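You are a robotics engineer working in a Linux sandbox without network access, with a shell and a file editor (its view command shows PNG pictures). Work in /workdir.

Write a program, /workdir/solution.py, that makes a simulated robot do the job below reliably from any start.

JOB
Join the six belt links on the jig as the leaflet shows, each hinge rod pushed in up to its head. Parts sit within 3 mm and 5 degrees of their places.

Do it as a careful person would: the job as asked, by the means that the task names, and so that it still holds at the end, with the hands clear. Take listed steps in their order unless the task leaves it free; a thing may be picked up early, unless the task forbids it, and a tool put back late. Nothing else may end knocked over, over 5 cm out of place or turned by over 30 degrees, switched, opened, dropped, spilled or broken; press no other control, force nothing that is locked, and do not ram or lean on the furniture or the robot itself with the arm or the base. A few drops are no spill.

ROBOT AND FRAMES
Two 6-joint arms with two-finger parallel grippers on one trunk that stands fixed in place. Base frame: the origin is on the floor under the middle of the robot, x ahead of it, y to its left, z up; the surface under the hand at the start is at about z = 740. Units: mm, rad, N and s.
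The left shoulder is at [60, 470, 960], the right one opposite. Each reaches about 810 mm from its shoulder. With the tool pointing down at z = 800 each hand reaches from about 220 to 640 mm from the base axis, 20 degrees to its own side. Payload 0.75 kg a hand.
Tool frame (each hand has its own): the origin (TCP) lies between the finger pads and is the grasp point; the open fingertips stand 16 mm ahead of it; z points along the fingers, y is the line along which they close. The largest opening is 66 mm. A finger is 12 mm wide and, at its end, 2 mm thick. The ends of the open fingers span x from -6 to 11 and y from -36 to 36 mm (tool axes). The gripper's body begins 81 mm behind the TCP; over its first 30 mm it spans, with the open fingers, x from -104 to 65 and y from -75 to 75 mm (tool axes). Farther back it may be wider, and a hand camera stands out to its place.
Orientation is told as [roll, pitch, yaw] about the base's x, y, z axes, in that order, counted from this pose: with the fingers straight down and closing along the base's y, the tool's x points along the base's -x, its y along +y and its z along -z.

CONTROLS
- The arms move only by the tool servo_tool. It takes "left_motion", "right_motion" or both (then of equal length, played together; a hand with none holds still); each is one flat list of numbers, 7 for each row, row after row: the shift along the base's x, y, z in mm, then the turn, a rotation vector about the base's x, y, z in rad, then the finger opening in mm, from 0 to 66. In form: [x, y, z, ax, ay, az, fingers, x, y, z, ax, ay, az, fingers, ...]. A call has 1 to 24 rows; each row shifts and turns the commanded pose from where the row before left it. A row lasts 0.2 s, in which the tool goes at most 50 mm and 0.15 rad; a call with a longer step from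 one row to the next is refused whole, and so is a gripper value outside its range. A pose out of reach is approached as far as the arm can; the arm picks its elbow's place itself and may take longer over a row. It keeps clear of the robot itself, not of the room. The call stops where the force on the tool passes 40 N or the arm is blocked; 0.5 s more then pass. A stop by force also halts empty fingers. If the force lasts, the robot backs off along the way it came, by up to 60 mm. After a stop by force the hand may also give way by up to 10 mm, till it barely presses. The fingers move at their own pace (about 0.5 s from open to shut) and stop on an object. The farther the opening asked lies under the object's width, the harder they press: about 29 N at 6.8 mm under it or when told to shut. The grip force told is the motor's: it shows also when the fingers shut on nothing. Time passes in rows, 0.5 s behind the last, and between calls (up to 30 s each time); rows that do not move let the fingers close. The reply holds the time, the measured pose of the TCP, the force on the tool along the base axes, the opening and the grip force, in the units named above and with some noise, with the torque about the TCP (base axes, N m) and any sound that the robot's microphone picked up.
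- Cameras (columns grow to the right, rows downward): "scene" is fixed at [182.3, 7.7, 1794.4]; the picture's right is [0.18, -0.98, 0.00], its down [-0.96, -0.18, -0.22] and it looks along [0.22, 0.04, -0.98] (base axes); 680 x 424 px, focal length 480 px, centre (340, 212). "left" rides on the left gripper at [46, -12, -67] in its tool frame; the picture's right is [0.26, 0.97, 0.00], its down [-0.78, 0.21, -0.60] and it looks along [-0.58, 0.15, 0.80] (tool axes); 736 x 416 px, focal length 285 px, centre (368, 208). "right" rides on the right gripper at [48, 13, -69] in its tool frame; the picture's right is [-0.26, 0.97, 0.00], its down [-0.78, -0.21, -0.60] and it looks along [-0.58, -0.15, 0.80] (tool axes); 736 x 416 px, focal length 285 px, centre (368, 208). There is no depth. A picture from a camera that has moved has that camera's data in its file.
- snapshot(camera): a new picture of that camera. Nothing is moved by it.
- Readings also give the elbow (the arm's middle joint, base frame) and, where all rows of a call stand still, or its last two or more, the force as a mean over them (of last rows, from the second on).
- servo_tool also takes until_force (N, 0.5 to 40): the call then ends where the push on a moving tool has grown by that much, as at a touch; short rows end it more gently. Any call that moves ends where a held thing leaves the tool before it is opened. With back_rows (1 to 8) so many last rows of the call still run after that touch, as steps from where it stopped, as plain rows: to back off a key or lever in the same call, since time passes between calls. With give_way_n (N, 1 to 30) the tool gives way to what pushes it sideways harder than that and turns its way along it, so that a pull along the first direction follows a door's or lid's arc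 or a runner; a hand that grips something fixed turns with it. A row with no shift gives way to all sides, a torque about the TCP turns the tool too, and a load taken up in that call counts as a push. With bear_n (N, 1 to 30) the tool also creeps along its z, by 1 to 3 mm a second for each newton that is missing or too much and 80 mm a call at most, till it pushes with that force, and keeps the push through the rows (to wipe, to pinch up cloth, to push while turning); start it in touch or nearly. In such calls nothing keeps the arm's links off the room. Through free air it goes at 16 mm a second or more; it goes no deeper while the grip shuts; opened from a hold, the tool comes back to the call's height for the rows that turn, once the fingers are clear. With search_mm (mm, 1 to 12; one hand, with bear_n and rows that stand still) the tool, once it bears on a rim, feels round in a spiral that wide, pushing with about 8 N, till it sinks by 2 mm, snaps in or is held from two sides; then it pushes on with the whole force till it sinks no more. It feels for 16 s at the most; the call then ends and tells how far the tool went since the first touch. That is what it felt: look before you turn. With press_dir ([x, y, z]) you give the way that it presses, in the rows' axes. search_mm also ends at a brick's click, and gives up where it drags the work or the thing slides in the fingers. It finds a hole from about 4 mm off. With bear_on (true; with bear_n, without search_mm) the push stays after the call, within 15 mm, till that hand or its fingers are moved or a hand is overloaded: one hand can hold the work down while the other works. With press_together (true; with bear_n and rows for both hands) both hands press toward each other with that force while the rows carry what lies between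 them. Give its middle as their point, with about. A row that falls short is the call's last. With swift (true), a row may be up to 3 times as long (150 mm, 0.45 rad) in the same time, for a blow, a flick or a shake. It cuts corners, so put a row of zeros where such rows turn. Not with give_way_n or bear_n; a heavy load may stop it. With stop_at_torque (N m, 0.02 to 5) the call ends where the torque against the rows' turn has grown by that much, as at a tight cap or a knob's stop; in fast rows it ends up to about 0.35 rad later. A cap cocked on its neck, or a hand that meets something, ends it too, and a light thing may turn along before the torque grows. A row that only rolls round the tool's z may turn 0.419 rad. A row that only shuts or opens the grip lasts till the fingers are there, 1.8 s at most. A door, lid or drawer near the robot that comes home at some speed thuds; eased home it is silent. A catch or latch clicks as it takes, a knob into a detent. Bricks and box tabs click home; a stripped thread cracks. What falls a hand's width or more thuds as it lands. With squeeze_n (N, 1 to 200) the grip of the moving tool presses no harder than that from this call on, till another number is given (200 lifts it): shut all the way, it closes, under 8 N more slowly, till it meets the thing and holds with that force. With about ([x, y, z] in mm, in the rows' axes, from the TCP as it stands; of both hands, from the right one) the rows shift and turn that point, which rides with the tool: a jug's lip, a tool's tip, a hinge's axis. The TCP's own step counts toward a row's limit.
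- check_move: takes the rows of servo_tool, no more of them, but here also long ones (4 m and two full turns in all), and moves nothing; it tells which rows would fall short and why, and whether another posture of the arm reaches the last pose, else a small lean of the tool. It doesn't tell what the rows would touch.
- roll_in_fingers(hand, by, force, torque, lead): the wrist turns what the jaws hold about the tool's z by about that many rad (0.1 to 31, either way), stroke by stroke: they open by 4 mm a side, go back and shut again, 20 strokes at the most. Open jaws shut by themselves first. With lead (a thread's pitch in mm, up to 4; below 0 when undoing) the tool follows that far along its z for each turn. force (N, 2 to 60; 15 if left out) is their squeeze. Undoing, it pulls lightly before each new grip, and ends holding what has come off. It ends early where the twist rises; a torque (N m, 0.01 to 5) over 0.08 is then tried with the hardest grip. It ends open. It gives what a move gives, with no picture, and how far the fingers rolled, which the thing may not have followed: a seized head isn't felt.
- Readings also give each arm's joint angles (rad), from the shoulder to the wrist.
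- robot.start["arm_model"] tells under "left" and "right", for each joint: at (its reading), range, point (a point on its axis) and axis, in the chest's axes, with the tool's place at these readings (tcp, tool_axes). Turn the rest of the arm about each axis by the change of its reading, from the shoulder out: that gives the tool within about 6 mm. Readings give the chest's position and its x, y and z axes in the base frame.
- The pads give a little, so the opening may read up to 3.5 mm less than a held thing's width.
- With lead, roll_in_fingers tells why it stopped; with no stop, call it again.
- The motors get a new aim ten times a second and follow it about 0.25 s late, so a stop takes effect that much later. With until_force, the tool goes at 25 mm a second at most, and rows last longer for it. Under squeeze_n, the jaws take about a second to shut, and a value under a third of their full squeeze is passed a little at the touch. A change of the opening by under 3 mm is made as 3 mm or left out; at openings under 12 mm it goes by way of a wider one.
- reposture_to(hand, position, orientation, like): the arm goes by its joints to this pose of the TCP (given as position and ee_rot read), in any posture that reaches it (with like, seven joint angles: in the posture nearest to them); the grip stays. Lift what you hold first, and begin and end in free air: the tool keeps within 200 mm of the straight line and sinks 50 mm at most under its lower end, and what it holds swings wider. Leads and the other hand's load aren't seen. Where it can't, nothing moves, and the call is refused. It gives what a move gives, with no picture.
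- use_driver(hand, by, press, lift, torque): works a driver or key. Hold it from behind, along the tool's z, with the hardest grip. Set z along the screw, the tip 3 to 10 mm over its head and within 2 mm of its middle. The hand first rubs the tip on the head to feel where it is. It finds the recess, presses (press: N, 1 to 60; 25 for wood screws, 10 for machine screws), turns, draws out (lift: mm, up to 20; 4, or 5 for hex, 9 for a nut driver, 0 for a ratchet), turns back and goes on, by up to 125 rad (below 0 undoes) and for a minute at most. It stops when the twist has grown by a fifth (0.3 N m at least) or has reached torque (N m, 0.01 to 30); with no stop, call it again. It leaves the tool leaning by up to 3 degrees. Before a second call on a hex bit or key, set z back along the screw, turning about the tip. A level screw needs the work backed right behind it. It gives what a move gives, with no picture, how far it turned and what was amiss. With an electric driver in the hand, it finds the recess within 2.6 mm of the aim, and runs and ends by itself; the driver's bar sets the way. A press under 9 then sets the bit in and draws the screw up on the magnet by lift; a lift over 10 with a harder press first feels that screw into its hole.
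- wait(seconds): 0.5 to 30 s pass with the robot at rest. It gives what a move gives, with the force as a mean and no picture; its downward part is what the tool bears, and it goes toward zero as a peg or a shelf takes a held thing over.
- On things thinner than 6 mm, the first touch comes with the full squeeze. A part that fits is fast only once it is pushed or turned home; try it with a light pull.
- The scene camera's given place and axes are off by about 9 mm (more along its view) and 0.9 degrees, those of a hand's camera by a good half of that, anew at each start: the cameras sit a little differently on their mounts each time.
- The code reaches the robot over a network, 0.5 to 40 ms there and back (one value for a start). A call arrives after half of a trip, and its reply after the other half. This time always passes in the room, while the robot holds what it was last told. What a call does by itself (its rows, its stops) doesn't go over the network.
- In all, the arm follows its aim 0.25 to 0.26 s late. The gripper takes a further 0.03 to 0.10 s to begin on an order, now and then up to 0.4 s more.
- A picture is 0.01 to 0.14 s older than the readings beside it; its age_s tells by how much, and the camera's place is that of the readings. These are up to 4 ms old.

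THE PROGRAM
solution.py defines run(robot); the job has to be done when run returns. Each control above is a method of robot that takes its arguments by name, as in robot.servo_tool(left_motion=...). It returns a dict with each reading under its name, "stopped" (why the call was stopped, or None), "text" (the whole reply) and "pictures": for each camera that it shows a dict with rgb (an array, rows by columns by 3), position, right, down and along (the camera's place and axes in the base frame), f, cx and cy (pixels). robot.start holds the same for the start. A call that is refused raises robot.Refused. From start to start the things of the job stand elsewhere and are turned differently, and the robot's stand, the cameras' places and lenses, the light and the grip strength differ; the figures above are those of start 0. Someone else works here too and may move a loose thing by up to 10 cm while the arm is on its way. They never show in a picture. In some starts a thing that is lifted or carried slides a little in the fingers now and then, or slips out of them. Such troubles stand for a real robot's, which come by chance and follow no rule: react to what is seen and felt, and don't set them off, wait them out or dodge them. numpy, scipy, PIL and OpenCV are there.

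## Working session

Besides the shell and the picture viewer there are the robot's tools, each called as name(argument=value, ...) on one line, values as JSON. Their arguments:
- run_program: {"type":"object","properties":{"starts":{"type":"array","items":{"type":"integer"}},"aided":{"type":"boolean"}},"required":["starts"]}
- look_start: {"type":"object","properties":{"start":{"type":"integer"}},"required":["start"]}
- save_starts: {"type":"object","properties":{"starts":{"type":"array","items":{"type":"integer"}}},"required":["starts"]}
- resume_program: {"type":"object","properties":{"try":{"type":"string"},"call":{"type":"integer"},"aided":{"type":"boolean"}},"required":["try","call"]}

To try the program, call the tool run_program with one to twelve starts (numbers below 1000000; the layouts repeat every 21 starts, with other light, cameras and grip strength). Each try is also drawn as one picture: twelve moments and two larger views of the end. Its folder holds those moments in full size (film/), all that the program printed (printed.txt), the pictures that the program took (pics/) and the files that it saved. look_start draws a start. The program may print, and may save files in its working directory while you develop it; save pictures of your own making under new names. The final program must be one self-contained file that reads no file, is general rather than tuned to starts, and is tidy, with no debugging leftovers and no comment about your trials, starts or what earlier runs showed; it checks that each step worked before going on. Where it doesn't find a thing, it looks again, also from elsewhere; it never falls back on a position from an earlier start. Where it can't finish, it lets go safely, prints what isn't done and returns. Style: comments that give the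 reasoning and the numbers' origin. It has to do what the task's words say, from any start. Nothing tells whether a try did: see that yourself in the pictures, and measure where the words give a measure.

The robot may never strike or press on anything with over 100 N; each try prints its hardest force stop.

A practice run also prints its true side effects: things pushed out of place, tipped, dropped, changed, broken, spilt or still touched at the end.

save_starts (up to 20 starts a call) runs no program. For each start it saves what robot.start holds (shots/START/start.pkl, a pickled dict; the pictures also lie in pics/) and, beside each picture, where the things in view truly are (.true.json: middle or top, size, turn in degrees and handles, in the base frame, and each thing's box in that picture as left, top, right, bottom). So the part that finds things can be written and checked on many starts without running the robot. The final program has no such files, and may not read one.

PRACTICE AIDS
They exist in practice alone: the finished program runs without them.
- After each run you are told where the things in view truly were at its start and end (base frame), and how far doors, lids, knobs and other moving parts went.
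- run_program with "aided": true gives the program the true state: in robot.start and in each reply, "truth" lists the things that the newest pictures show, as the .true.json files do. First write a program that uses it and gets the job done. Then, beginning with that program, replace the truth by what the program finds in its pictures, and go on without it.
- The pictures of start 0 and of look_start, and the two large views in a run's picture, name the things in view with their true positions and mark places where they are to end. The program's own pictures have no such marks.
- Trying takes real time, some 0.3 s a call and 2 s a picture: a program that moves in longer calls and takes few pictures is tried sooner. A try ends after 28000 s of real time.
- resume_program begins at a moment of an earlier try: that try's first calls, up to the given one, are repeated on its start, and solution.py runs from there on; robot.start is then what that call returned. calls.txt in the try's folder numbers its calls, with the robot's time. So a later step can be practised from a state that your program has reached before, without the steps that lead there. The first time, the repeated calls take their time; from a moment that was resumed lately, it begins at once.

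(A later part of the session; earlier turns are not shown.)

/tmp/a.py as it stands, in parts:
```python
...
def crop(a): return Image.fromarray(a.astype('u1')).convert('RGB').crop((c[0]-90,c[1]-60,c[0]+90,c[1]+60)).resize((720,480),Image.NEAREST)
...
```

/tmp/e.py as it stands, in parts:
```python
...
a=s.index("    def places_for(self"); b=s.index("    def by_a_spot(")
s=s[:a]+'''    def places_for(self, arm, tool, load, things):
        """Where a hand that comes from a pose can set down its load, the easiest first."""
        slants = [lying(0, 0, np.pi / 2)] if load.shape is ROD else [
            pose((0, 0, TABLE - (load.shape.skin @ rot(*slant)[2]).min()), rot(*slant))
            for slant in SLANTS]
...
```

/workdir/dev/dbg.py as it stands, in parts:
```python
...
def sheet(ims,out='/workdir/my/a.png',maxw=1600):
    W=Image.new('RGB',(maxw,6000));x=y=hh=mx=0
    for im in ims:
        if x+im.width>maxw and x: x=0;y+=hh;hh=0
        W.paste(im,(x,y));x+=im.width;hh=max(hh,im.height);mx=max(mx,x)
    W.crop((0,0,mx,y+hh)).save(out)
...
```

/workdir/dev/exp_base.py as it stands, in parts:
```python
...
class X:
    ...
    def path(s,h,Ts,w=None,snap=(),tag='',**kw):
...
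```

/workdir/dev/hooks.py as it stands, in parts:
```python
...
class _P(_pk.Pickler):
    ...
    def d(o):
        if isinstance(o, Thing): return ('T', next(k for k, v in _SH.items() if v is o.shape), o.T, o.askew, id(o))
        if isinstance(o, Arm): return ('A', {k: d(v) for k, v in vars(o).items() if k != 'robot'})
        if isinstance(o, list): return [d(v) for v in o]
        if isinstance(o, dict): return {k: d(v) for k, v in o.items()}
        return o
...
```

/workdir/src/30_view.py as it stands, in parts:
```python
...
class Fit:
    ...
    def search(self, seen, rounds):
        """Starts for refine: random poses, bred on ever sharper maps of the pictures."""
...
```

```bash
cd /workdir; for s in 1034 1050; do echo == $s; grep "MISHAP\|TAKE\|SURVEY\|strays" runs/029_start$s/log.txt | cut -c1-200 | head -44; done
```

```text
== 1034
[20|61] SURVEY belt 0 hinged [] links [('b', 741, 383), ('b', 478, -20), ('b', 388, 357), ('y', 504, 534), ('w', 554, 336), ('w', 381, 218)] rods 5 spotted 0
[42|130] SURVEY belt 0 hinged [] links [('b', 741, 383), ('b', 478, -20), ('b', 388, 357), ('y', 504, 534), ('w', 554, 336), ('w', 381, 218)] rods 5 spotted 0
[66|205] SURVEY belt 0 hinged [] links [('b', 741, 383), ('b', 478, -20), ('b', 388, 357), ('y', 504, 534), ('w', 554, 336), ('w', 381, 218)] rods 5 spotted 0
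[66|205] TAKE blue left cost 0.1 at [388.  356.8 740. ] lean 28 tip [ 0.   8.  20.3] w 22.0 slide [0. 0. 0.] way [-0. -0. -1.]
[115|323] SURVEY belt 1 hinged [] links [('b', 740, 383), ('b', 478, -20), ('y', 504, 534), ('w', 554, 336), ('w', 381, 218)] rods 5 spotted 0
[115|323] TAKE white left cost 0.1 at [554.4 336.4 740. ] lean 28 tip [ 0.   8.  35.3] w 22.0 slide [0. 0. 0.] way [-0. -0. -1.]
[168|438] SURVEY belt 2 hinged [] links [('b', 741, 383), ('b', 478, -20), ('y', 504, 534), ('w', 381, 218)] rods 5 spotted 0
[168|438] TAKE blue right cost 0.2 at [477.6 -20.4 740. ] lean 28 tip [ 0.   0.  20.3] w 22.0 slide [0. 0. 0.] way [-0. -0. -1.]
[207|537] SURVEY belt 2 hinged [] links [('b', 461, -7), ('b', 741, 383), ('y', 504, 534), ('w', 381, 218)] rods 5 spotted 0
[207|537] TAKE blue left cost 0.4 at [461.4  -7.1 740. ] lean 41 tip [ 0.   8.  21.3] w 22.0 slide [0. 0. 0.] way [-0. -0. -1.]
[257|656] SURVEY belt 3 hinged [] links [('b', 741, 383), ('y', 504, 534), ('w', 381, 218)] rods 5 spotted 0
[257|656] TAKE yellow left cost 0.5 at [503.7 533.8 740. ] lean 46 tip [ 0.   0.  21.6] w 22.0 slide [0. 0. 0.] way [-0. -0. -1.]
[313|782] SURVEY belt 4 hinged [] links [('b', 741, 383), ('w', 381, 218)] rods 5 spotted 0
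[313|782] TAKE white left cost 0.1 at [381.1 218.3 740. ] lean 28 tip [ 0.   8.  35.3] w 22.0 slide [0. 0. 0.] way [-0. -0. -1.]
[351|877] SURVEY belt 4 hinged [] links [('b', 741, 383), ('w', 462, 94)] rods 5 spotted 0
[351|877] TAKE white right cost 1.2 at [462.1  93.8 740. ] lean 46 tip [  0.  -14.   36.6] w 22.0 slide [0. 0. 0.] way [-0. -0. -1.]
[372|926] MISHAP the right arm stopped: stopped in row 5 (right hand): the held thing left the tool; the commanded pose is now the measured one ['move_a_link', 'seat_link', 'travel', 'try_to_travel', 
[387|974] SURVEY belt 4 hinged [] links [('b', 741, 383), ('w', 453, 24)] rods 5 spotted 0
[392|994]     fit74 strays white views 1 starts 1 cpu 0 [451.3  21.6 739.3] tilt 0 hd 23
[395|1009] TAKE white right cost 0.5 at [451.1  21.9 740. ] lean 46 tip [ 0.   0.  36.6] w 22.0 slide [0. 0. 0.] way [-0. -0. -1.]
[444|1117] SURVEY belt 5 hinged [] links [('b', 741, 383)] rods 5 spotted 0
[444|1117] TAKE blue left cost 2.8 at [740.6 382.7 740. ] lean 28 tip [-27.  -21.2   5.3] w 22.0 slide [0. 0. 0.] way [-0. -0. -1.]
[448|1132] MISHAP the part isn't where it was ['work', 'move_a_link', 'take', 'take', 'look_closely']
[462|1175] SURVEY belt 5 hinged [] links [('b', 822, 383)] rods 5 spotted 0
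[466|1189]     fit90 strays blue views 1 starts 1 cpu 0 [826.6 386.5 738.1] tilt 1 hd 80
[468|1199] MISHAP no blue link is to be had ['<module>', 'run', 'run', 'work', 'move_a_link']
[479|1231] SURVEY belt 5 hinged [] links [('b', 822, 383)] rods 5 spotted 0
[479|1231] MISHAP no blue link is to be had ['<module>', 'run', 'run', 'work', 'move_a_link']
[490|1267] SURVEY belt 5 hinged [] links [('b', 822, 383)] rods 5 spotted 0
[490|1267] MISHAP no blue link is to be had ['<module>', 'run', 'run', 'work', 'move_a_link']
[501|1303] SURVEY belt 5 hinged [] links [('b', 822, 383)] rods 5 spotted 0
[501|1303] MISHAP no blue link is to be had ['<module>', 'run', 'run', 'work', 'move_a_link']
[512|1338] SURVEY belt 5 hinged [] links [('b', 822, 383)] rods 5 spotted 0
[512|1338] MISHAP no blue link is to be had ['<module>', 'run', 'run', 'work', 'move_a_link']
[523|1374] SURVEY belt 5 hinged [] links [('b', 822, 383)] rods 5 spotted 0
[523|1374] MISHAP no blue link is to be had ['<module>', 'run', 'run', 'work', 'move_a_link']
[534|1410] SURVEY belt 5 hinged [] links [('b', 822, 383)] rods 5 spotted 0
[534|1410] MISHAP no blue link is to be had ['<module>', 'run', 'run', 'work', 'move_a_link']
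[545|1446] SURVEY belt 5 hinged [] links [('b', 822, 383)] rods 5 spotted 0
[545|1446] MISHAP no blue link is to be had ['<module>', 'run', 'run', 'work', 'move_a_link']
[556|1482] SURVEY belt 5 hinged [] links [('b', 822, 383)] rods 5 spotted 0
[556|1482] MISHAP no blue link is to be had ['<module>', 'run', 'run', 'work', 'move_a_link']
== 1050
[13|33] SURVEY belt 0 hinged [] links [('b', 494, 307), ('b', 598, 350), ('b', 393, 74), ('y', 340, 237), ('w', 431, 434), ('w', 567, 144)] rods 5 spotted 0
[28|75] SURVEY belt 0 hinged [] links [('b', 494, 307), ('b', 598, 350), ('b', 393, 74), ('y', 340, 237), ('w', 431, 434), ('w', 567, 144)] rods 5 spotted 0
[43|120] SURVEY belt 0 hinged [] links [('b', 494, 307), ('b', 598, 350), ('b', 393, 74), ('y', 340, 237), ('w', 431, 434), ('w', 567, 144)] rods 5 spotted 0
[43|120] TAKE white left cost 4.1 at [567.1 143.6 740. ] lean 20 tip [ 0.   0.  34.7] w 28.0 slide [20.   0.1  0. ] way [-0. -0. -1.]
[74|185] SURVEY belt 0 hinged [] links [('b', 494, 307), ('b', 598, 350), ('b', 393, 74), ('y', 340, 237), ('w', 431, 434), ('w', 606, 205)] rods 5 spotted 0
[74|185] TAKE blue left cost 0.1 at [493.8 306.9 740. ] lean 28 tip [ 0.   8.  20.3] w 22.0 slide [0. 0. 0.] way [-0. -0. -1.]
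[115|274] SURVEY belt 1 hinged [] links [('b', 598, 350), ('b', 393, 74), ('y', 340, 237), ('w', 431, 434), ('w', 606, 205)] rods 5 spotted 0
[115|274] TAKE white left cost 0.2 at [605.9 205.4 740. ] lean 20 tip [ 0.   8.  34.7] w 22.0 slide [0. 0. 0.] way [-0. -0. -1.]
[158|364] SURVEY belt 2 hinged [] links [('b', 598, 350), ('b', 393, 74), ('y', 340, 237), ('w', 431, 434)] rods 5 spotted 0
[158|364] TAKE blue left cost 0.6 at [393.1  74.3 740. ] lean 20 tip [ 0.   0.  19.7] w 22.0 slide [-10.   -0.1   0. ] way [-0. -0. -1.]
[206|461] SURVEY belt 3 hinged [] links [('b', 598, 350), ('y', 340, 237), ('w', 431, 434)] rods 5 spotted 0
[206|461] TAKE yellow left cost 0.1 at [340.1 236.6 740. ] lean 28 tip [ 0.   8.  20.3] w 22.0 slide [0. 0. 0.] way [-0. -0. -1.]
[249|550] SURVEY belt 4 hinged [] links [('b', 598, 350), ('w', 431, 434)] rods 5 spotted 0
[249|550] TAKE white left cost 0.5 at [431.5 434.1 740. ] lean 46 tip [ 0.   0.  36.6] w 22.0 slide [0. 0. 0.] way [-0. -0. -1.]
[290|630] SURVEY belt 5 hinged [] links [('b', 598, 350)] rods 5 spotted 0
[290|630] TAKE blue left cost 0.2 at [597.8 350.  740. ] lean 20 tip [ 0.   8.  19.7] w 22.0 slide [0. 0. 0.] way [-0. -0. -1.]
[318|691] SURVEY belt 5 hinged [] links [('b', 389, 91)] rods 5 spotted 0
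[318|691] TAKE blue right cost 0.4 at [389.1  90.9 740. ] lean 28 tip [ 0.   0.  20.3] w 22.0 slide [0. 0. 0.] way [-0. -0. -1.]
[359|774] SURVEY belt 6 hinged [] links [] rods 5 spotted 0
[359|774] TAKE orange right cost 0.8 at [ 358.5 -313.3  769. ] lean 35 tip [ 0.  -7.1 -5. ] w 22.0 slide [0. 0. 0.] way [-0. -0. -1.]
[424|896] SURVEY belt 6 hinged [0] links [] rods 4 spotted 0
[443|961] SURVEY belt 6 hinged [0] links [] rods 4 spotted 0
[443|961] TAKE orange right cost 0.9 at [ 366.9 -276.   769. ] lean 35 tip [ 0.  -7.1 -5. ] w 22.0 slide [0. 0. 0.] way [-0. -0. -1.]
[521|1070] MISHAP the rod doesn't go into its hinge ['run', 'run', 'work', 'move_a_rod', 'thread']
[527|1086] MISHAP there is no room to set the part down ['run', 'run', 'work', 'free_the_hands', 'set_on_table']
[530|1090] MISHAP there is no room to set the part down ['run', 'run', 'work', 'free_the_hands', 'set_on_table']
[533|1094] MISHAP there is no room to set the part down ['run', 'run', 'work', 'free_the_hands', 'set_on_table']
[535|1096] MISHAP there is no room to set the part down ['run', 'run', 'work', 'free_the_hands', 'set_on_table']
[537|1099] MISHAP there is no room to set the part down ['run', 'run', 'work', 'free_the_hands', 'set_on_table']
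[539|1101] MISHAP there is no room to set the part down ['run', 'run', 'work', 'free_the_hands', 'set_on_table']
[541|1103] MISHAP there is no room to set the part down ['run', 'run', 'work', 'free_the_hands', 'set_on_table']
[543|1105] MISHAP there is no room to set the part down ['run', 'run', 'work', 'free_the_hands', 'set_on_table']
[545|1107] MISHAP there is no room to set the part down ['run', 'run', 'work', 'free_the_hands', 'set_on_table']
[547|1110] MISHAP there is no room to set the part down ['run', 'run', 'finish', 'free_the_hands', 'set_on_table']
```

```bash
cd /workdir && grep "MISHAP\|TAKE\|SURVEY" runs/029_start1058/log.txt | cut -c1-200 | head -64;  grep "MISHAP" -B3 runs/029_start52/log.txt | cut -c1-200
```

```text
[20|60] SURVEY belt 0 hinged [] links [('b', 317, 413), ('b', 378, -89), ('b', 584, 264), ('y', 337, 125), ('w', 351, 256), ('w', 478, 218)] rods 5 spotted 0
[43|135] SURVEY belt 0 hinged [] links [('b', 317, 413), ('b', 378, -89), ('b', 584, 264), ('y', 337, 125), ('w', 351, 256), ('w', 478, 218)] rods 5 spotted 0
[66|207] SURVEY belt 0 hinged [] links [('b', 317, 413), ('b', 377, -89), ('b', 584, 264), ('y', 337, 125), ('w', 351, 256), ('w', 478, 218)] rods 5 spotted 0
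[66|207] TAKE blue left cost 0.5 at [377.5 -88.8 740. ] lean 46 tip [ 0.   8.  21.6] w 22.0 slide [0. 0. 0.] way [-0. -0. -1.]
[72|236] MISHAP the part isn't where it was ['work', 'move_a_link', 'take', 'take', 'look_closely']
[87|285] SURVEY belt 0 hinged [] links [('b', 318, 413), ('b', 378, -89), ('b', 584, 264), ('y', 338, 125), ('w', 351, 256), ('w', 478, 218)] rods 5 spotted 0
[95|320] TAKE blue left cost 0.1 at [375.9 -41.1 740. ] lean 28 tip [ 0.   8.  20.3] w 22.0 slide [0. 0. 0.] way [-0. -0. -1.]
[140|426] SURVEY belt 1 hinged [] links [('b', 317, 413), ('b', 584, 264), ('y', 337, 125), ('w', 351, 256), ('w', 478, 218)] rods 5 spotted 0
[140|426] TAKE white left cost 0.1 at [478.2 217.9 740. ] lean 28 tip [ 0.   8.  35.3] w 22.0 slide [0. 0. 0.] way [-0. -0. -1.]
[144|447] MISHAP the part isn't where it was ['work', 'move_a_link', 'take', 'take', 'look_closely']
[158|492] SURVEY belt 1 hinged [] links [('b', 317, 413), ('b', 584, 264), ('y', 337, 125), ('w', 351, 256), ('w', 478, 218)] rods 5 spotted 0
[166|523] TAKE white left cost 0.1 at [476.6 273.6 740. ] lean 28 tip [ 0.   8.  35.3] w 22.0 slide [0. 0. 0.] way [-0. -0. -1.]
[218|638] SURVEY belt 2 hinged [] links [('b', 317, 413), ('b', 584, 264), ('y', 337, 125), ('w', 351, 256)] rods 5 spotted 0
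[218|638] TAKE blue left cost 0.5 at [317.5 413.  740. ] lean 46 tip [ 0.   8.  21.6] w 22.0 slide [0. 0. 0.] way [-0. -0. -1.]
[244|692] MISHAP the link isn't in the fingers ['move_a_link', 'seat_link', '<genexpr>', 'lower_into_slot', 'check_link_in_hand']
[253|706] MISHAP the left arm stopped: out of reach ['run', 'work', 'free_the_hands', 'set_on_table', 'go']
[278|774] SURVEY belt 2 hinged [] links [('b', 341, -47), ('b', 584, 264), ('y', 338, 125), ('w', 351, 256)] rods 5 spotted 0
[278|774] TAKE blue right cost 0.1 at [340.9 -46.7 740. ] lean 28 tip [ 0.   8.  20.3] w 22.0 slide [0. 0. 0.] way [-0. -0. -1.]
[283|799] MISHAP the part isn't where it was ['work', 'move_a_link', 'take', 'take', 'look_closely']
[298|847] SURVEY belt 2 hinged [] links [('b', 341, -47), ('b', 584, 264), ('y', 338, 125), ('w', 351, 256)] rods 5 spotted 0
[306|884] TAKE blue right cost 0.1 at [338.2   1.2 740. ] lean 28 tip [ 0.   8.  20.3] w 22.0 slide [0. 0. 0.] way [-0. -0. -1.]
[352|990] SURVEY belt 3 hinged [] links [('b', 584, 264), ('y', 338, 125), ('w', 351, 256)] rods 5 spotted 0
[352|990] TAKE yellow right cost 1.2 at [337.5 125.3 740. ] lean 35 tip [ 0.   8.  20.9] w 22.0 slide [0. 0. 0.] way [-0. -0. -1.]
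[357|1015] MISHAP the right arm can't reach ['take', '_app', 'approach', 'go', 'move']
[372|1063] SURVEY belt 3 hinged [] links [('b', 584, 264), ('y', 338, 125), ('w', 351, 256)] rods 5 spotted 0
[372|1063] TAKE yellow right cost 2.4 at [337.5 125.2 740. ] lean 28 tip [  0.  -14.   20.3] w 22.0 slide [0. 0. 0.] way [-0. -0. -1.]
[377|1088] MISHAP the right arm can't reach ['take', '_app', 'approach', 'go', 'move']
[392|1136] SURVEY belt 3 hinged [] links [('b', 584, 264), ('y', 338, 125), ('w', 351, 256)] rods 5 spotted 0
[392|1136] TAKE yellow right cost 2.0 at [337.6 125.3 740. ] lean 35 tip [  0.  -26.   20.9] w 22.0 slide [0. 0. 0.] way [-0. -0. -1.]
[407|1177] MISHAP the fingers have missed the part ['run', 'work', 'move_a_link', 'take', 'take']
[423|1226] SURVEY belt 3 hinged [] links [('b', 584, 264), ('y', 338, 125), ('w', 351, 256)] rods 5 spotted 0
[431|1261] TAKE yellow left cost 0.1 at [335.1 177.6 740. ] lean 28 tip [ 0.   8.  20.3] w 22.0 slide [0. 0. 0.] way [-0. -0. -1.]
[468|1362] SURVEY belt 3 hinged [] links [('b', 584, 264), ('y', 367, 61), ('w', 351, 256)] rods 5 spotted 0
[468|1362] TAKE yellow right cost 0.4 at [367.   61.4 740. ] lean 28 tip [ 0.   0.  20.3] w 22.0 slide [0. 0. 0.] way [-0. -0. -1.]
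[485|1403] MISHAP the link isn't in the fingers ['run', 'run', 'work', 'move_a_link', 'check_link_in_hand']
[491|1411] MISHAP the link isn't in the fingers ['run', 'work', 'free_the_hands', 'set_on_table', 'check_link_in_hand']
[506|1460] SURVEY belt 3 hinged [] links [('b', 584, 264), ('y', 347, 21), ('w', 351, 256)] rods 5 spotted 0
[514|1496] TAKE yellow right cost 0.2 at [344.4  70.7 740. ] lean 20 tip [ 0.   8.  19.7] w 22.0 slide [0. 0. 0.] way [-0. -0. -1.]
[565|1611] SURVEY belt 4 hinged [] links [('b', 584, 264), ('w', 351, 256)] rods 5 spotted 0
[565|1611] TAKE white left cost 0.1 at [351.2 256.1 740. ] lean 28 tip [ 0.   8.  35.3] w 22.0 slide [0. 0. 0.] way [-0. -0. -1.]
[570|1634] MISHAP the part isn't where it was ['work', 'move_a_link', 'take', 'take', 'look_closely']
[585|1682] SURVEY belt 4 hinged [] links [('b', 584, 264), ('w', 351, 256)] rods 5 spotted 0
[593|1714] TAKE white left cost 0.1 at [348.7 313.8 740. ] lean 28 tip [ 0.   8.  35.3] w 22.0 slide [0. 0. 0.] way [-0. -0. -1.]
[628|1804] SURVEY belt 4 hinged [] links [('b', 584, 264), ('w', 368, 61)] rods 5 spotted 0
[628|1804] TAKE white right cost 0.1 at [368.3  61.1 740. ] lean 28 tip [ 0.   8.  35.3] w 22.0 slide [0. 0. 0.] way [-0. -0. -1.]
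[695|1927] MISHAP the link doesn't go down onto its teeth ['run', 'run', 'work', 'move_a_link', 'seat_link']
[717|1987] SURVEY belt 4 hinged [] links [('b', 584, 264), ('w', 395, -124)] rods 5 spotted 0
[717|1987] TAKE white right cost 0.5 at [ 394.9 -123.8  740. ] lean 28 tip [ 0.   8.  35.3] w 22.0 slide [-10.   -0.1   0. ] way [-0. -0. -1.]
[722|2012] MISHAP the part isn't where it was ['work', 'move_a_link', 'take', 'take', 'look_closely']
[737|2061] SURVEY belt 4 hinged [] links [('b', 584, 264), ('w', 395, -124)] rods 5 spotted 0
[745|2095] TAKE white right cost 0.5 at [393.  -77.7 740. ] lean 28 tip [ 0.   8.  35.3] w 22.0 slide [-10.   -0.1   0. ] way [-0. -0. -1.]
[796|2206] SURVEY belt 5 hinged [] links [('b', 584, 264)] rods 5 spotted 0
[796|2206] TAKE blue left cost 1.0 at [583.6 264.1 740. ] lean 20 tip [ 0.   8.  19.7] w 22.0 slide [0. 0. 0.] way [-0. -0. -1.]
[800|2225] MISHAP the part isn't where it was ['work', 'move_a_link', 'take', 'take', 'look_closely']
[814|2269] SURVEY belt 5 hinged [] links [('b', 584, 264)] rods 5 spotted 0
[820|2296] TAKE blue left cost 0.2 at [586.5 325.5 740. ] lean 28 tip [ 0.   8.  20.3] w 22.0 slide [0. 0. 0.] way [-0. -0. -1.]
[858|2390] SURVEY belt 5 hinged [] links [('b', 369, -32)] rods 5 spotted 0
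[858|2390] TAKE blue right cost 0.1 at [369.5 -32.4 740. ] lean 28 tip [ 0.   8.  20.3] w 22.0 slide [0. 0. 0.] way [-0. -0. -1.]
[863|2413] MISHAP the part isn't where it was ['work', 'move_a_link', 'take', 'take', 'look_closely']
[878|2462] SURVEY belt 5 hinged [] links [('b', 369, -32)] rods 5 spotted 0
[886|2498] TAKE blue right cost 0.1 at [366.5  16.3 740. ] lean 28 tip [ 0.   8.  20.3] w 22.0 slide [0. 0. 0.] way [-0. -0. -1.]
[925|2573] MISHAP the link lies askew on the jig ['run', 'run', 'work', 'move_a_link', 'seat_link']
[940|2620] SURVEY belt 5 hinged [] links [] rods 5 spotted 0
[952|2677] MISHAP no blue link is to be had ['<module>', 'run', 'run', 'work', 'move_a_link']
[134|301] SURVEY belt 2 hinged [] links [('b', 447, 270), ('b', 646, 546), ('y', 387, 508), ('w', 523, 431)] rods 5 spotted 0
[134|301] TAKE blue left cost 0.8 at [447.5 269.9 740. ] lean 46 tip [ 0.   8.  21.6] w 22.0 slide [0. 0. 0.] way [-0. -0. -1.]
[139|322]     fit33 look_closely sc 0.90 n 12 mv [0.6 2.2 0. ][ 0.   0.2 -0.4]
[139|322] MISHAP the part isn't where it was ['work', 'move_a_link', 'take', 'take', 'look_closely']
```

```bash
cd /workdir && head -20 runs/029_start1058/log.txt | cut -c1-200; python - <<'EOF'
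import sys; sys.path.insert(0,'dev')
from dbg import *
sheet([Image.open(f'runs/029_start1058/f{k:03d}a.jpg').resize((736,416)) for k in (3,4,5,6,7,8)],maxw=1500)
EOF
```

```text
[4|9]     fit1 calibrate sc 0.88 n 238 mv [-1.2  1.2  0.1][-0.2  0.1 -0.3]
[7|14]     fit2 calibrate sc 0.85 n 240 mv [-3.4  2.   3.4][-0.4  0.2  0. ]
[20|60] SURVEY belt 0 hinged [] links [('b', 317, 413), ('b', 378, -89), ('b', 584, 264), ('y', 337, 125), ('w', 351, 256), ('w', 478, 218)] rods 5 spotted 0
[25|82]     fit3 sight_jig sc 0.85 n 470 mv [-1.3 -0.8 -0.1][1.1 1.  1.3]
[25|82]       learn left n=1 off [  4.2  -0.1  -0.5  26.7  -5.8 -30.9] shift [-6.7 -1.5 -1.6] local [-0.  -0.  -0.1][ 0.  -0.1  0.1]
[28|87]     fit4 sight_jig sc 0.77 n 578 mv [-1.  -1.1  0.1][0.  0.3 0.1]
[28|87]       learn left n=2 off [  1.1   2.3  -3.2  30.8  -4.4 -36.4] shift [-6.8 -0.2 -1.6] local [-0.4  0.4 -0.2][ 0.1 -0.2  0.1]
[31|92]     fit5 sight_jig sc 0.76 n 615 mv [ 0.7  1.2 -0.4][0.3 0.3 0. ]
[31|92]       learn left n=3 off [  5.6   0.1  -3.2  31.   -4.7 -32. ] shift [-9.1 -1.9 -2.8] local [-0.5 -0.8 -0.1][-0.  -0.3  0.2]
[43|135] SURVEY belt 0 hinged [] links [('b', 317, 413), ('b', 378, -89), ('b', 584, 264), ('y', 337, 125), ('w', 351, 256), ('w', 478, 218)] rods 5 spotted 0
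[48|155]     fit6 sight_jig sc 0.66 n 451 mv [ 4.9  2.  -4. ][-2.  -1.   3.2]
[48|155]       learn right n=1 off [  2.8   3.    2.5 -33.5  22.6 -31.7] shift [6.  7.8 0.3] local [0. 0. 0.][-0.1 -0.   0.1]
[51|159]     fit7 sight_jig sc 0.66 n 586 mv [0.6 0.5 4.3][ 0.3  0.6 -0.3]
[51|159]       learn right n=2 off [ 10.9  -1.9   1.8 -41.   28.2 -21. ] shift [ 7.4  6.6 -0.4] local [-0.7 -0.1  1.6][ 0.  -0.2  0.1]
[54|165]     fit8 sight_jig sc 0.66 n 563 mv [ 0.5 -2.5 -4.8][ 0.6 -0.6  0. ]
[54|165]       learn right n=3 off [ 17.9  -6.9   4.8 -44.6  36.1 -13.8] shift [10.1  7.3 -2.4] local [-0.7  1.2 -1.1][-0.2  0.1  0. ]
[66|207] SURVEY belt 0 hinged [] links [('b', 317, 413), ('b', 377, -89), ('b', 584, 264), ('y', 337, 125), ('w', 351, 256), ('w', 478, 218)] rods 5 spotted 0
[66|207] TAKE blue left cost 0.5 at [377.5 -88.8 740. ] lean 46 tip [ 0.   8.  21.6] w 22.0 slide [0. 0. 0.] way [-0. -0. -1.]
[72|236]     fit9 look_closely sc 0.39 n 267 mv [28.4  2.6 -4.4][0.2 0.5 0.8]
[72|236] MISHAP the part isn't where it was ['work', 'move_a_link', 'take', 'take', 'look_closely']
```

View /workdir/my/a.png

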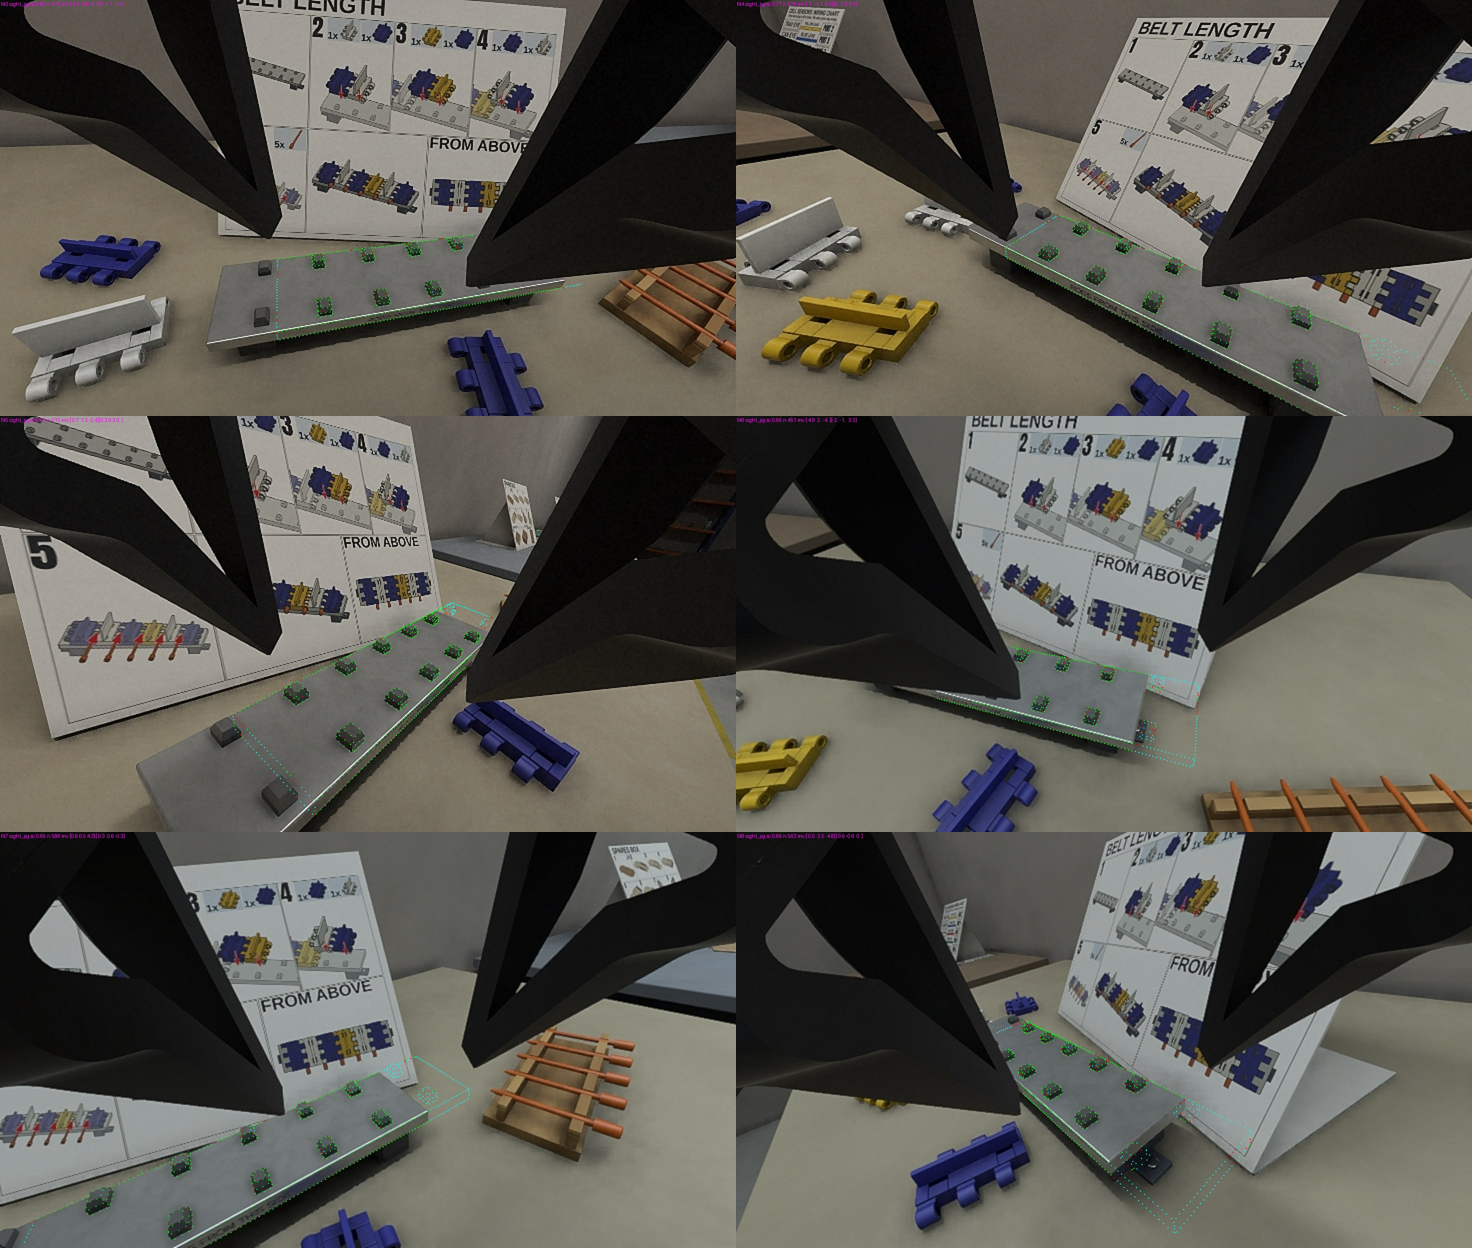

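```bash
cd /workdir && awk -F'[][|]' '$2>=443 && $2<=527' runs/029_start1050/log.txt | grep -v learn | cut -c1-190
```

```text
[443|961] SURVEY belt 6 hinged [0] links [] rods 4 spotted 0
[443|961] TAKE orange right cost 0.9 at [ 366.9 -276.   769. ] lean 35 tip [ 0.  -7.1 -5. ] w 22.0 slide [0. 0. 0.] way [-0. -0. -1.]
[448|982]     fit133 look_closely sc 0.77 n 124 mv [10.5  3.   2.4][-0.2 -0.   1.9]
[449|984]     approach right ok=True n=1 miss [ 0.4  0.3 -1.3] turn [-0.5 -0.4  0.2] lag [-3.6 18.3 -6.2 -5.  -6.7 21.6] F [1.8 1.3 2.5]
[451|985]     fit134 look_closely sc 0.84 n 120 mv [-0.  -1.1  0.4][-0.1  0.   0.1]
[451|985]     fit135 look_closely sc 0.78 n 244 mv [ 0.   0.9 -0.3][ 0.1 -0.  -0. ]
[452|988]     approach right ok=True n=1 miss [ 0.2  1.5 -1.1] turn [-0.5 -0.2  0.6] lag [-3.6 18.3 -6.2 -5.  -6.7 21.6] F [-0.3  1.2  3. ]
[457|994]     grip right 0 -> 9.5 miss before [0.7 1.2 0.7] F [-2.1 -2.6  2.5]
[461|1001]     fit136 sight_jig sc 0.50 n 454 mv [ 7.6  4.6 -5.5][-1.   0.3  0.4]
[461|1001]     fit137 sight_jig sc 0.51 n 455 mv [ 7.8  5.  -5.9][-0.9  0.4  0.6]
[467|1016]     fit138 sight_jig sc 0.58 n 1776 mv [-0.5 -0.4 -2.6][ 0.4  0.5 -0.6]
[469|1017]     fit139 sight_jig sc 0.53 n 429 mv [-0.1  0.6  0.3][-0.1  0.1  0.1]
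[469|1017]     fit140 sight_jig sc 0.52 n 428 mv [-0.   1.   0.1][-0.1  0.2  0.1]
[471|1019]     fit141 sight_jig sc 0.58 n 1778 mv [-0.3  0.3  0.2][-0.  0. -0.]
[471|1019]     fit142 check_rod_in_hand sc 0.69 n 134 mv [-2.6 -2.4  7.8][ 1.2 -0.   1.2]
[473|1024]     approach right ok=True n=2 miss [-0.5  0.4 -0.1] turn [-0.1  0.   0. ] lag [ -1.9  -1.  -16.1  23.4  -1.6 -19. ] F [-3.2 -6.7  2.3]
[475|1025]     fit143 sight_jig sc 0.44 n 440 mv [-0.3 -1.6  0.1][ 0.2 -0.1  0.2]
[475|1025]     fit144 sight_jig sc 0.48 n 428 mv [ 0.  -1.8  0.9][ 0.2 -0.5  0.3]
[477|1026]     fit145 sight_jig sc 0.58 n 1777 mv [ 0.   0.1 -0. ][ 0.1  0.  -0. ]
[477|1026]     fit146 check_rod_in_hand sc 0.67 n 137 mv [-0.2 -0.1 -0. ][ 0.5 -0.   0.1]
[478|1029]     approach right ok=True n=1 miss [ 0.4 -0.1 -0.7] turn [-0.1 -0.2 -0.2] lag [ -1.9  -1.  -16.1  23.4  -1.6 -19. ] F [-4.3 -7.5  2.6]
[480|1030]     fit147 sight_jig sc 0.51 n 429 mv [-0.1 -0.5  1.2][-0.1  0.1  0.2]
[480|1030]     fit148 sight_jig sc 0.43 n 433 mv [ 0.6 -0.3  2.1][ 0.2 -0.8 -0.1]
[482|1031]     fit149 sight_jig sc 0.58 n 1778 mv [-0.1 -0.  -0.1][-0.1 -0.  -0. ]
[482|1031]     fit150 check_rod_in_hand sc 0.63 n 135 mv [-0.1 -0.7  0.1][-0.1 -0.  -0.2]
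[485|1034]     fit151 sight_jig sc 0.42 n 429 mv [ 0.  -0.6  0.5][0.1 0.1 0.1]
[485|1034]     fit152 sight_jig sc 0.42 n 427 mv [ 0.7 -0.3  0.4][-0.  -0.   0.1]
[487|1035]     fit153 sight_jig sc 0.57 n 1776 mv [ 0.1 -0.   0. ][-0.   0.   0.1]
[487|1035]     fit154 check_rod_in_hand sc 0.67 n 127 mv [-0.  -0.   0.2][ 0.3 -0.   0.2]
[489|1040]     approach right ok=True n=1 miss [ 0.4  0.5 -0.7] turn [-0.1 -0.4 -0. ] lag [ -1.9  -1.  -16.1  23.4  -1.6 -19. ] F [-1.8 -6.9  2. ]
[491|1041]     fit155 sight_jig sc 0.43 n 428 mv [-0.3 -1.3  0.8][-0.   0.   0.3]
[491|1041]     fit156 sight_jig sc 0.45 n 427 mv [-0.3 -1.6  1.7][ 0.1 -0.5  0.4]
[493|1042]     fit157 sight_jig sc 0.57 n 1778 mv [-0.1  0.  -0. ][-0.1  0.1  0. ]
[493|1042]     fit158 check_rod_in_hand sc 0.69 n 132 mv [ 0.  -0.4 -0.1][-0.2 -0.  -0.2]
[496|1045]     fit159 sight_jig sc 0.45 n 429 mv [ 0.1 -0.5  0.8][-0.1  0.1  0.2]
[496|1045]     fit160 sight_jig sc 0.47 n 425 mv [-0.3 -0.9  1.9][-0.1 -0.2  0.1]
[498|1046]     fit161 sight_jig sc 0.58 n 1776 mv [0.1 0.  0.1][ 0. -0. -0.]
[498|1046]     fit162 check_rod_in_hand sc 0.64 n 126 mv [-0.2 -0.5  0.4][ 0.  -0.  -0.4]
[500|1051]     approach right ok=True n=1 miss [ 0.  -0.1 -0.2] turn [-0.  -0.1 -0.1] lag [ -1.9  -1.  -16.1  23.4  -1.6 -19. ] F [-3.1 -7.1  2.6]
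[502|1052]     fit163 sight_jig sc 0.46 n 423 mv [-0.3 -0.8  1.2][-0.1  0.1  0.3]
[502|1052]     fit164 sight_jig sc 0.51 n 423 mv [-1.8 -1.2  2.8][-0.  -0.1  0.3]
[504|1053]     fit165 sight_jig sc 0.58 n 1776 mv [-0.1 -0.1 -0. ][-0.  0. -0.]
[504|1053]     fit166 check_rod_in_hand sc 0.66 n 128 mv [-0.   0.5 -0.3][-0.1 -0.  -0.3]
[507|1056]     fit167 sight_jig sc 0.42 n 408 mv [0.5 0.1 0.5][-0.1  0.1  0.1]
[507|1056]     fit168 sight_jig sc 0.45 n 409 mv [ 1.8 -0.  -0. ][-0.4  0.   0.2]
[509|1057]     fit169 sight_jig sc 0.59 n 1776 mv [-0.1  0.  -0. ][ 0. -0. -0.]
[509|1057]     fit170 check_rod_in_hand sc 0.65 n 126 mv [-0.4 -0.3  0.3][ 0.1 -0.  -0.5]
[511|1062]     approach right ok=True n=1 miss [-0.2  0.3 -0.7] turn [-0.2 -0.2  0. ] lag [ -1.9  -1.  -16.1  23.4  -1.6 -19. ] F [-2.4 -6.9  2.8]
[513|1063]     fit171 sight_jig sc 0.48 n 419 mv [ 0.1 -0.4  1. ][-0.1  0.1  0.2]
[513|1063]     fit172 sight_jig sc 0.46 n 425 mv [-0.1 -0.5  1.4][-0.1 -0.   0.2]
[515|1064]     fit173 sight_jig sc 0.58 n 1775 mv [ 0.1 -0.  -0.1][ 0. -0.  0.]
[515|1064]     fit174 check_rod_in_hand sc 0.69 n 127 mv [-0.   0.3 -0.1][-0.2 -0.  -0.2]
[518|1067]     fit175 sight_jig sc 0.41 n 409 mv [ 0.3 -1.4 -0.2][ 0.1 -0.1  0.1]
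[518|1067]     fit176 sight_jig sc 0.42 n 408 mv [ 0.5 -1.6  0.5][ 0.1 -0.4  0.1]
[520|1068]     fit177 sight_jig sc 0.58 n 1775 mv [ 0.1 -0.1  0.1][ 0. -0. -0.]
[520|1068]     fit178 check_rod_in_hand sc 0.68 n 127 mv [-0.1 -0.6  0.4][ 0.   0.  -0.2]
[521|1070] MISHAP the rod doesn't go into its hinge ['run', 'run', 'work', 'move_a_rod', 'thread']
[527|1086] MISHAP there is no room to set the part down ['run', 'run', 'work', 'free_the_hands', 'set_on_table']
```

```bash
cd /workdir && python - <<'EOF'
import sys; sys.path.insert(0,'dev')
from dbg import *
sheet([Image.open(f'runs/029_start1050/f{k}.jpg').crop(c) for k,c in (('136a',(0,200,1472,832)),('138a',(0,200,1472,832)))],maxw=1500)
EOF
grep -h "sight_jig" runs/029_start1050/log.txt | awk '{print $5}' | tr '\n' ' ' | cut -c1-700
```

```text
0.80 0.77 0.82 0.88 0.84 0.86 0.00 0.00 0.79 0.91 0.90 0.88 0.72 0.69 0.70 0.73 0.69 0.69 0.71 0.64 0.65 0.64 0.64 0.68 0.70 0.66 0.59 0.67 0.66 0.69 0.61 0.73 0.75 0.73 0.77 0.61 0.60 0.69 0.60 0.58 0.61 0.59 0.60 0.58 0.60 0.58 0.66 0.72 0.72 0.50 0.51 0.58 0.53 0.52 0.58 0.44 0.48 0.58 0.51 0.43 0.58 0.42 0.42 0.57 0.43 0.45 0.57 0.45 0.47 0.58 0.46 0.51 0.58 0.42 0.45 0.59 0.48 0.46 0.58 0.41 0.42 0.58 
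```

View /workdir/my/a.png

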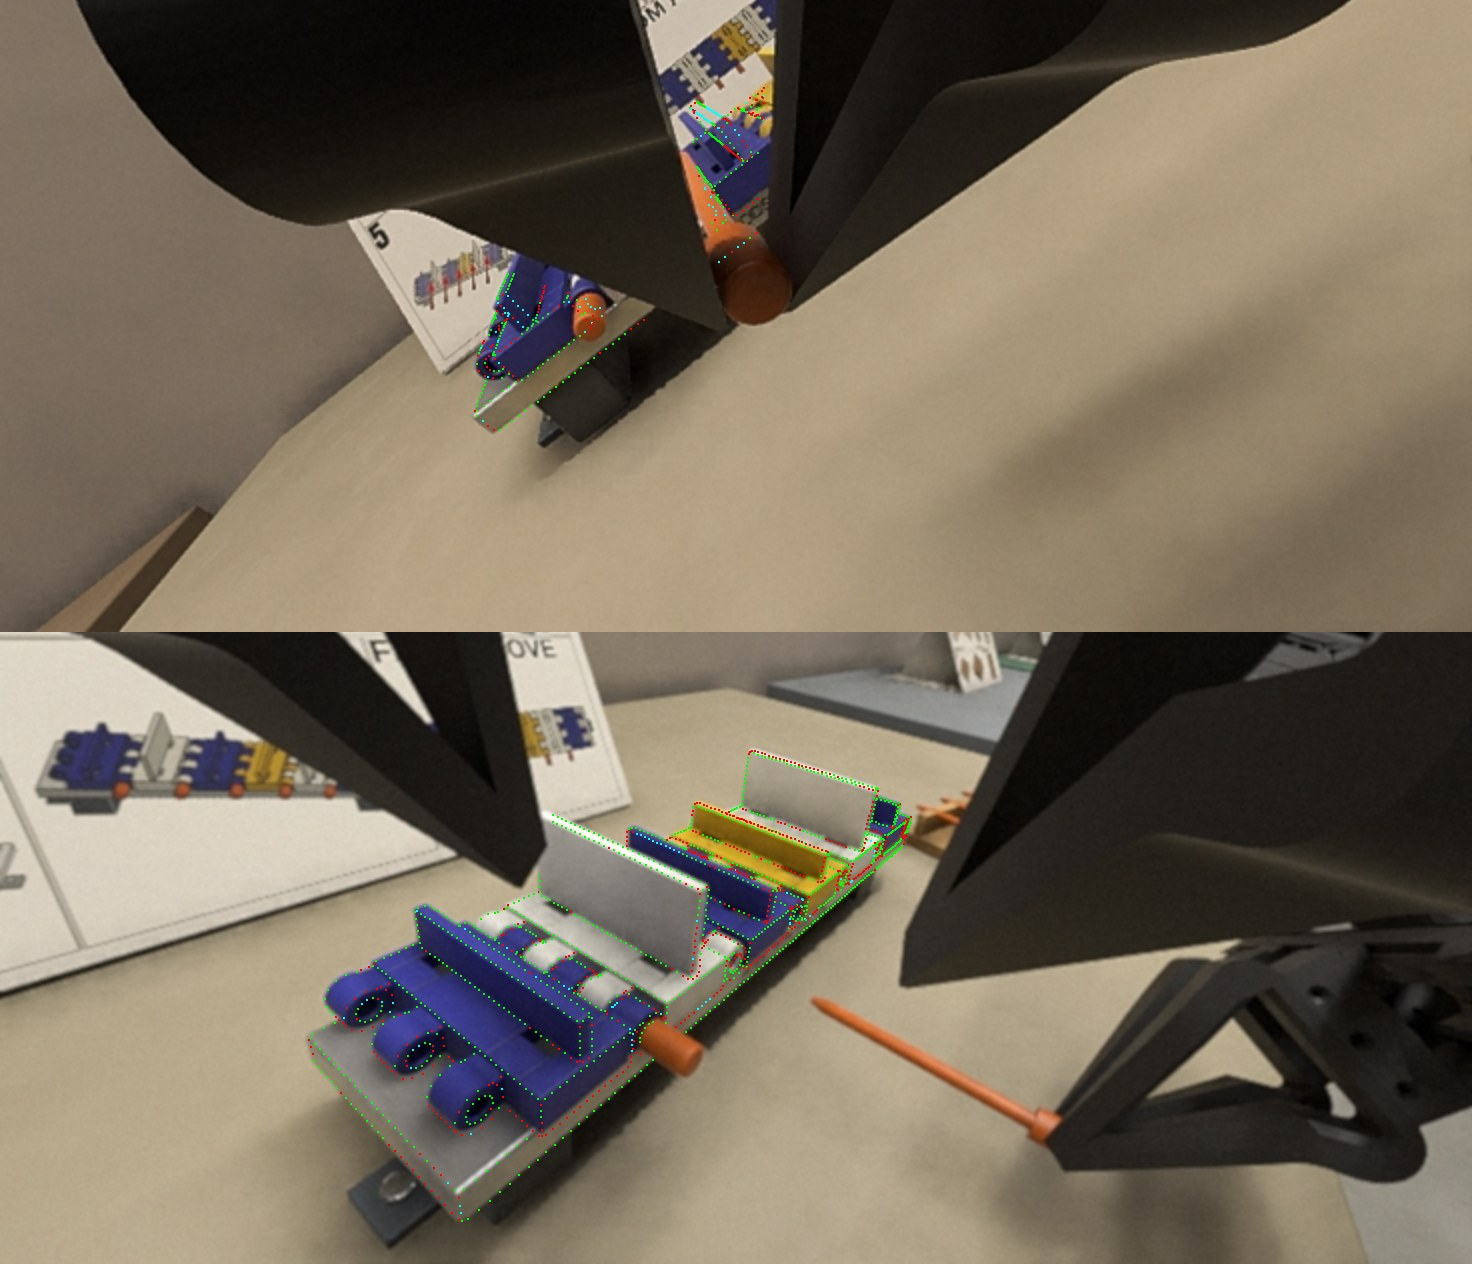

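```bash
cd /workdir && python - <<'EOF'
import glob,re,numpy as np
for f in sorted(glob.glob('runs/01[79]_*/log.txt')+glob.glob('runs/029_*/log.txt')):
    belt=0; own=[];wat=[];rod=[];hin=[]
    for l in open(f):
        m=re.search(r'SURVEY belt (\d)',l)
        if m: belt=int(m[1])
        m=re.search(r'fit\d+ (\w+) sc ([\d.]+) n (\d+)',l)
        if m and belt==6:
            if m[1]=='sight_jig': (wat if int(m[3])>1100 else own).append((float(m[2]),int(m[3])))
            if m[1]=='check_rod_in_hand': rod.append(float(m[2]))
    if own and wat:
        own=np.array(own);wat=np.array(wat)
        print(f.split('/')[1], 'watch min %.2f med %.2f'%(wat[:,0].min(),np.median(wat[:,0])), '| own n',len(own),'<.55:',(own[:,0]<=.55).sum(),'<.48:',(own[:,0]<=.48).sum(),'min %.2f med %.2f'%(own[:,0].min(),np.median(own[:,0])),'| rod min %.2f'%min(rod))
EOF
```

```text
017_start11 watch min 0.61 med 0.75 | own n 33 <.55: 0 <.48: 0 min 0.58 med 0.63 | rod min 0.71
017_start12 watch min 0.71 med 0.73 | own n 31 <.55: 0 <.48: 0 min 0.68 med 0.77 | rod min 0.86
017_start13 watch min 0.72 med 0.80 | own n 26 <.55: 0 <.48: 0 min 0.64 med 0.72 | rod min 0.74
017_start14 watch min 0.63 med 0.71 | own n 35 <.55: 0 <.48: 0 min 0.62 med 0.67 | rod min 0.84
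017_start15 watch min 0.66 med 0.70 | own n 28 <.55: 0 <.48: 0 min 0.64 med 0.68 | rod min 0.79
017_start18 watch min 0.56 med 0.61 | own n 30 <.55: 0 <.48: 0 min 0.57 med 0.67 | rod min 0.66
017_start26 watch min 0.70 med 0.72 | own n 12 <.55: 0 <.48: 0 min 0.67 med 0.72 | rod min 0.85
017_start37 watch min 0.73 med 0.77 | own n 23 <.55: 0 <.48: 0 min 0.58 med 0.67 | rod min 0.85
017_start8 watch min 0.70 med 0.74 | own n 26 <.55: 0 <.48: 0 min 0.63 med 0.69 | rod min 0.82
019_start20 watch min 0.62 med 0.66 | own n 24 <.55: 0 <.48: 0 min 0.70 med 0.74 | rod min 0.73
019_start21 watch min 0.65 med 0.69 | own n 23 <.55: 0 <.48: 0 min 0.64 med 0.72 | rod min 0.85
019_start22 watch min 0.59 med 0.71 | own n 27 <.55: 1 <.48: 0 min 0.55 med 0.71 | rod min 0.81
019_start24 watch min 0.62 med 0.72 | own n 31 <.55: 2 <.48: 0 min 0.51 med 0.63 | rod min 0.81
019_start25 watch min 0.59 med 0.63 | own n 29 <.55: 0 <.48: 0 min 0.59 med 0.67 | rod min 0.70
019_start27 watch min 0.64 med 0.69 | own n 37 <.55: 0 <.48: 0 min 0.61 med 0.69 | rod min 0.74
019_start28 watch min 0.67 med 0.69 | own n 23 <.55: 0 <.48: 0 min 0.56 med 0.66 | rod min 0.83
019_start30 watch min 0.69 med 0.75 | own n 26 <.55: 0 <.48: 0 min 0.67 med 0.75 | rod min 0.82
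019_start38 watch min 0.71 med 0.74 | own n 153 <.55: 81 <.48: 81 min 0.00 med 0.00 | rod min 0.19
019_start47 watch min 0.65 med 0.69 | own n 27 <.55: 0 <.48: 0 min 0.57 med 0.70 | rod min 0.79
029_start1050 watch min 0.57 med 0.58 | own n 28 <.55: 22 <.48: 16 min 0.41 med 0.47 | rod min 0.63
029_start29 watch min 0.65 med 0.68 | own n 40 <.55: 4 <.48: 2 min 0.44 med 0.66 | rod min 0.77
029_start32 watch min 0.56 med 0.59 | own n 43 <.55: 0 <.48: 0 min 0.59 med 0.63 | rod min 0.74
029_start33 watch min 0.58 med 0.71 | own n 22 <.55: 0 <.48: 0 min 0.59 med 0.64 | rod min 0.81
029_start34 watch min 0.66 med 0.75 | own n 26 <.55: 0 <.48: 0 min 0.65 med 0.74 | rod min 0.84
029_start35 watch min 0.63 med 0.67 | own n 34 <.55: 0 <.48: 0 min 0.62 med 0.75 | rod min 0.82
029_start36 watch min 0.60 med 0.64 | own n 23 <.55: 0 <.48: 0 min 0.60 med 0.71 | rod min 0.77
029_start39 watch min 0.67 med 0.71 | own n 22 <.55: 0 <.48: 0 min 0.56 med 0.67 | rod min 0.84
029_start40 watch min 0.70 med 0.72 | own n 22 <.55: 0 <.48: 0 min 0.59 med 0.69 | rod min 0.85
029_start52 watch min 0.67 med 0.71 | own n 25 <.55: 0 <.48: 0 min 0.63 med 0.73 | rod min 0.79
```

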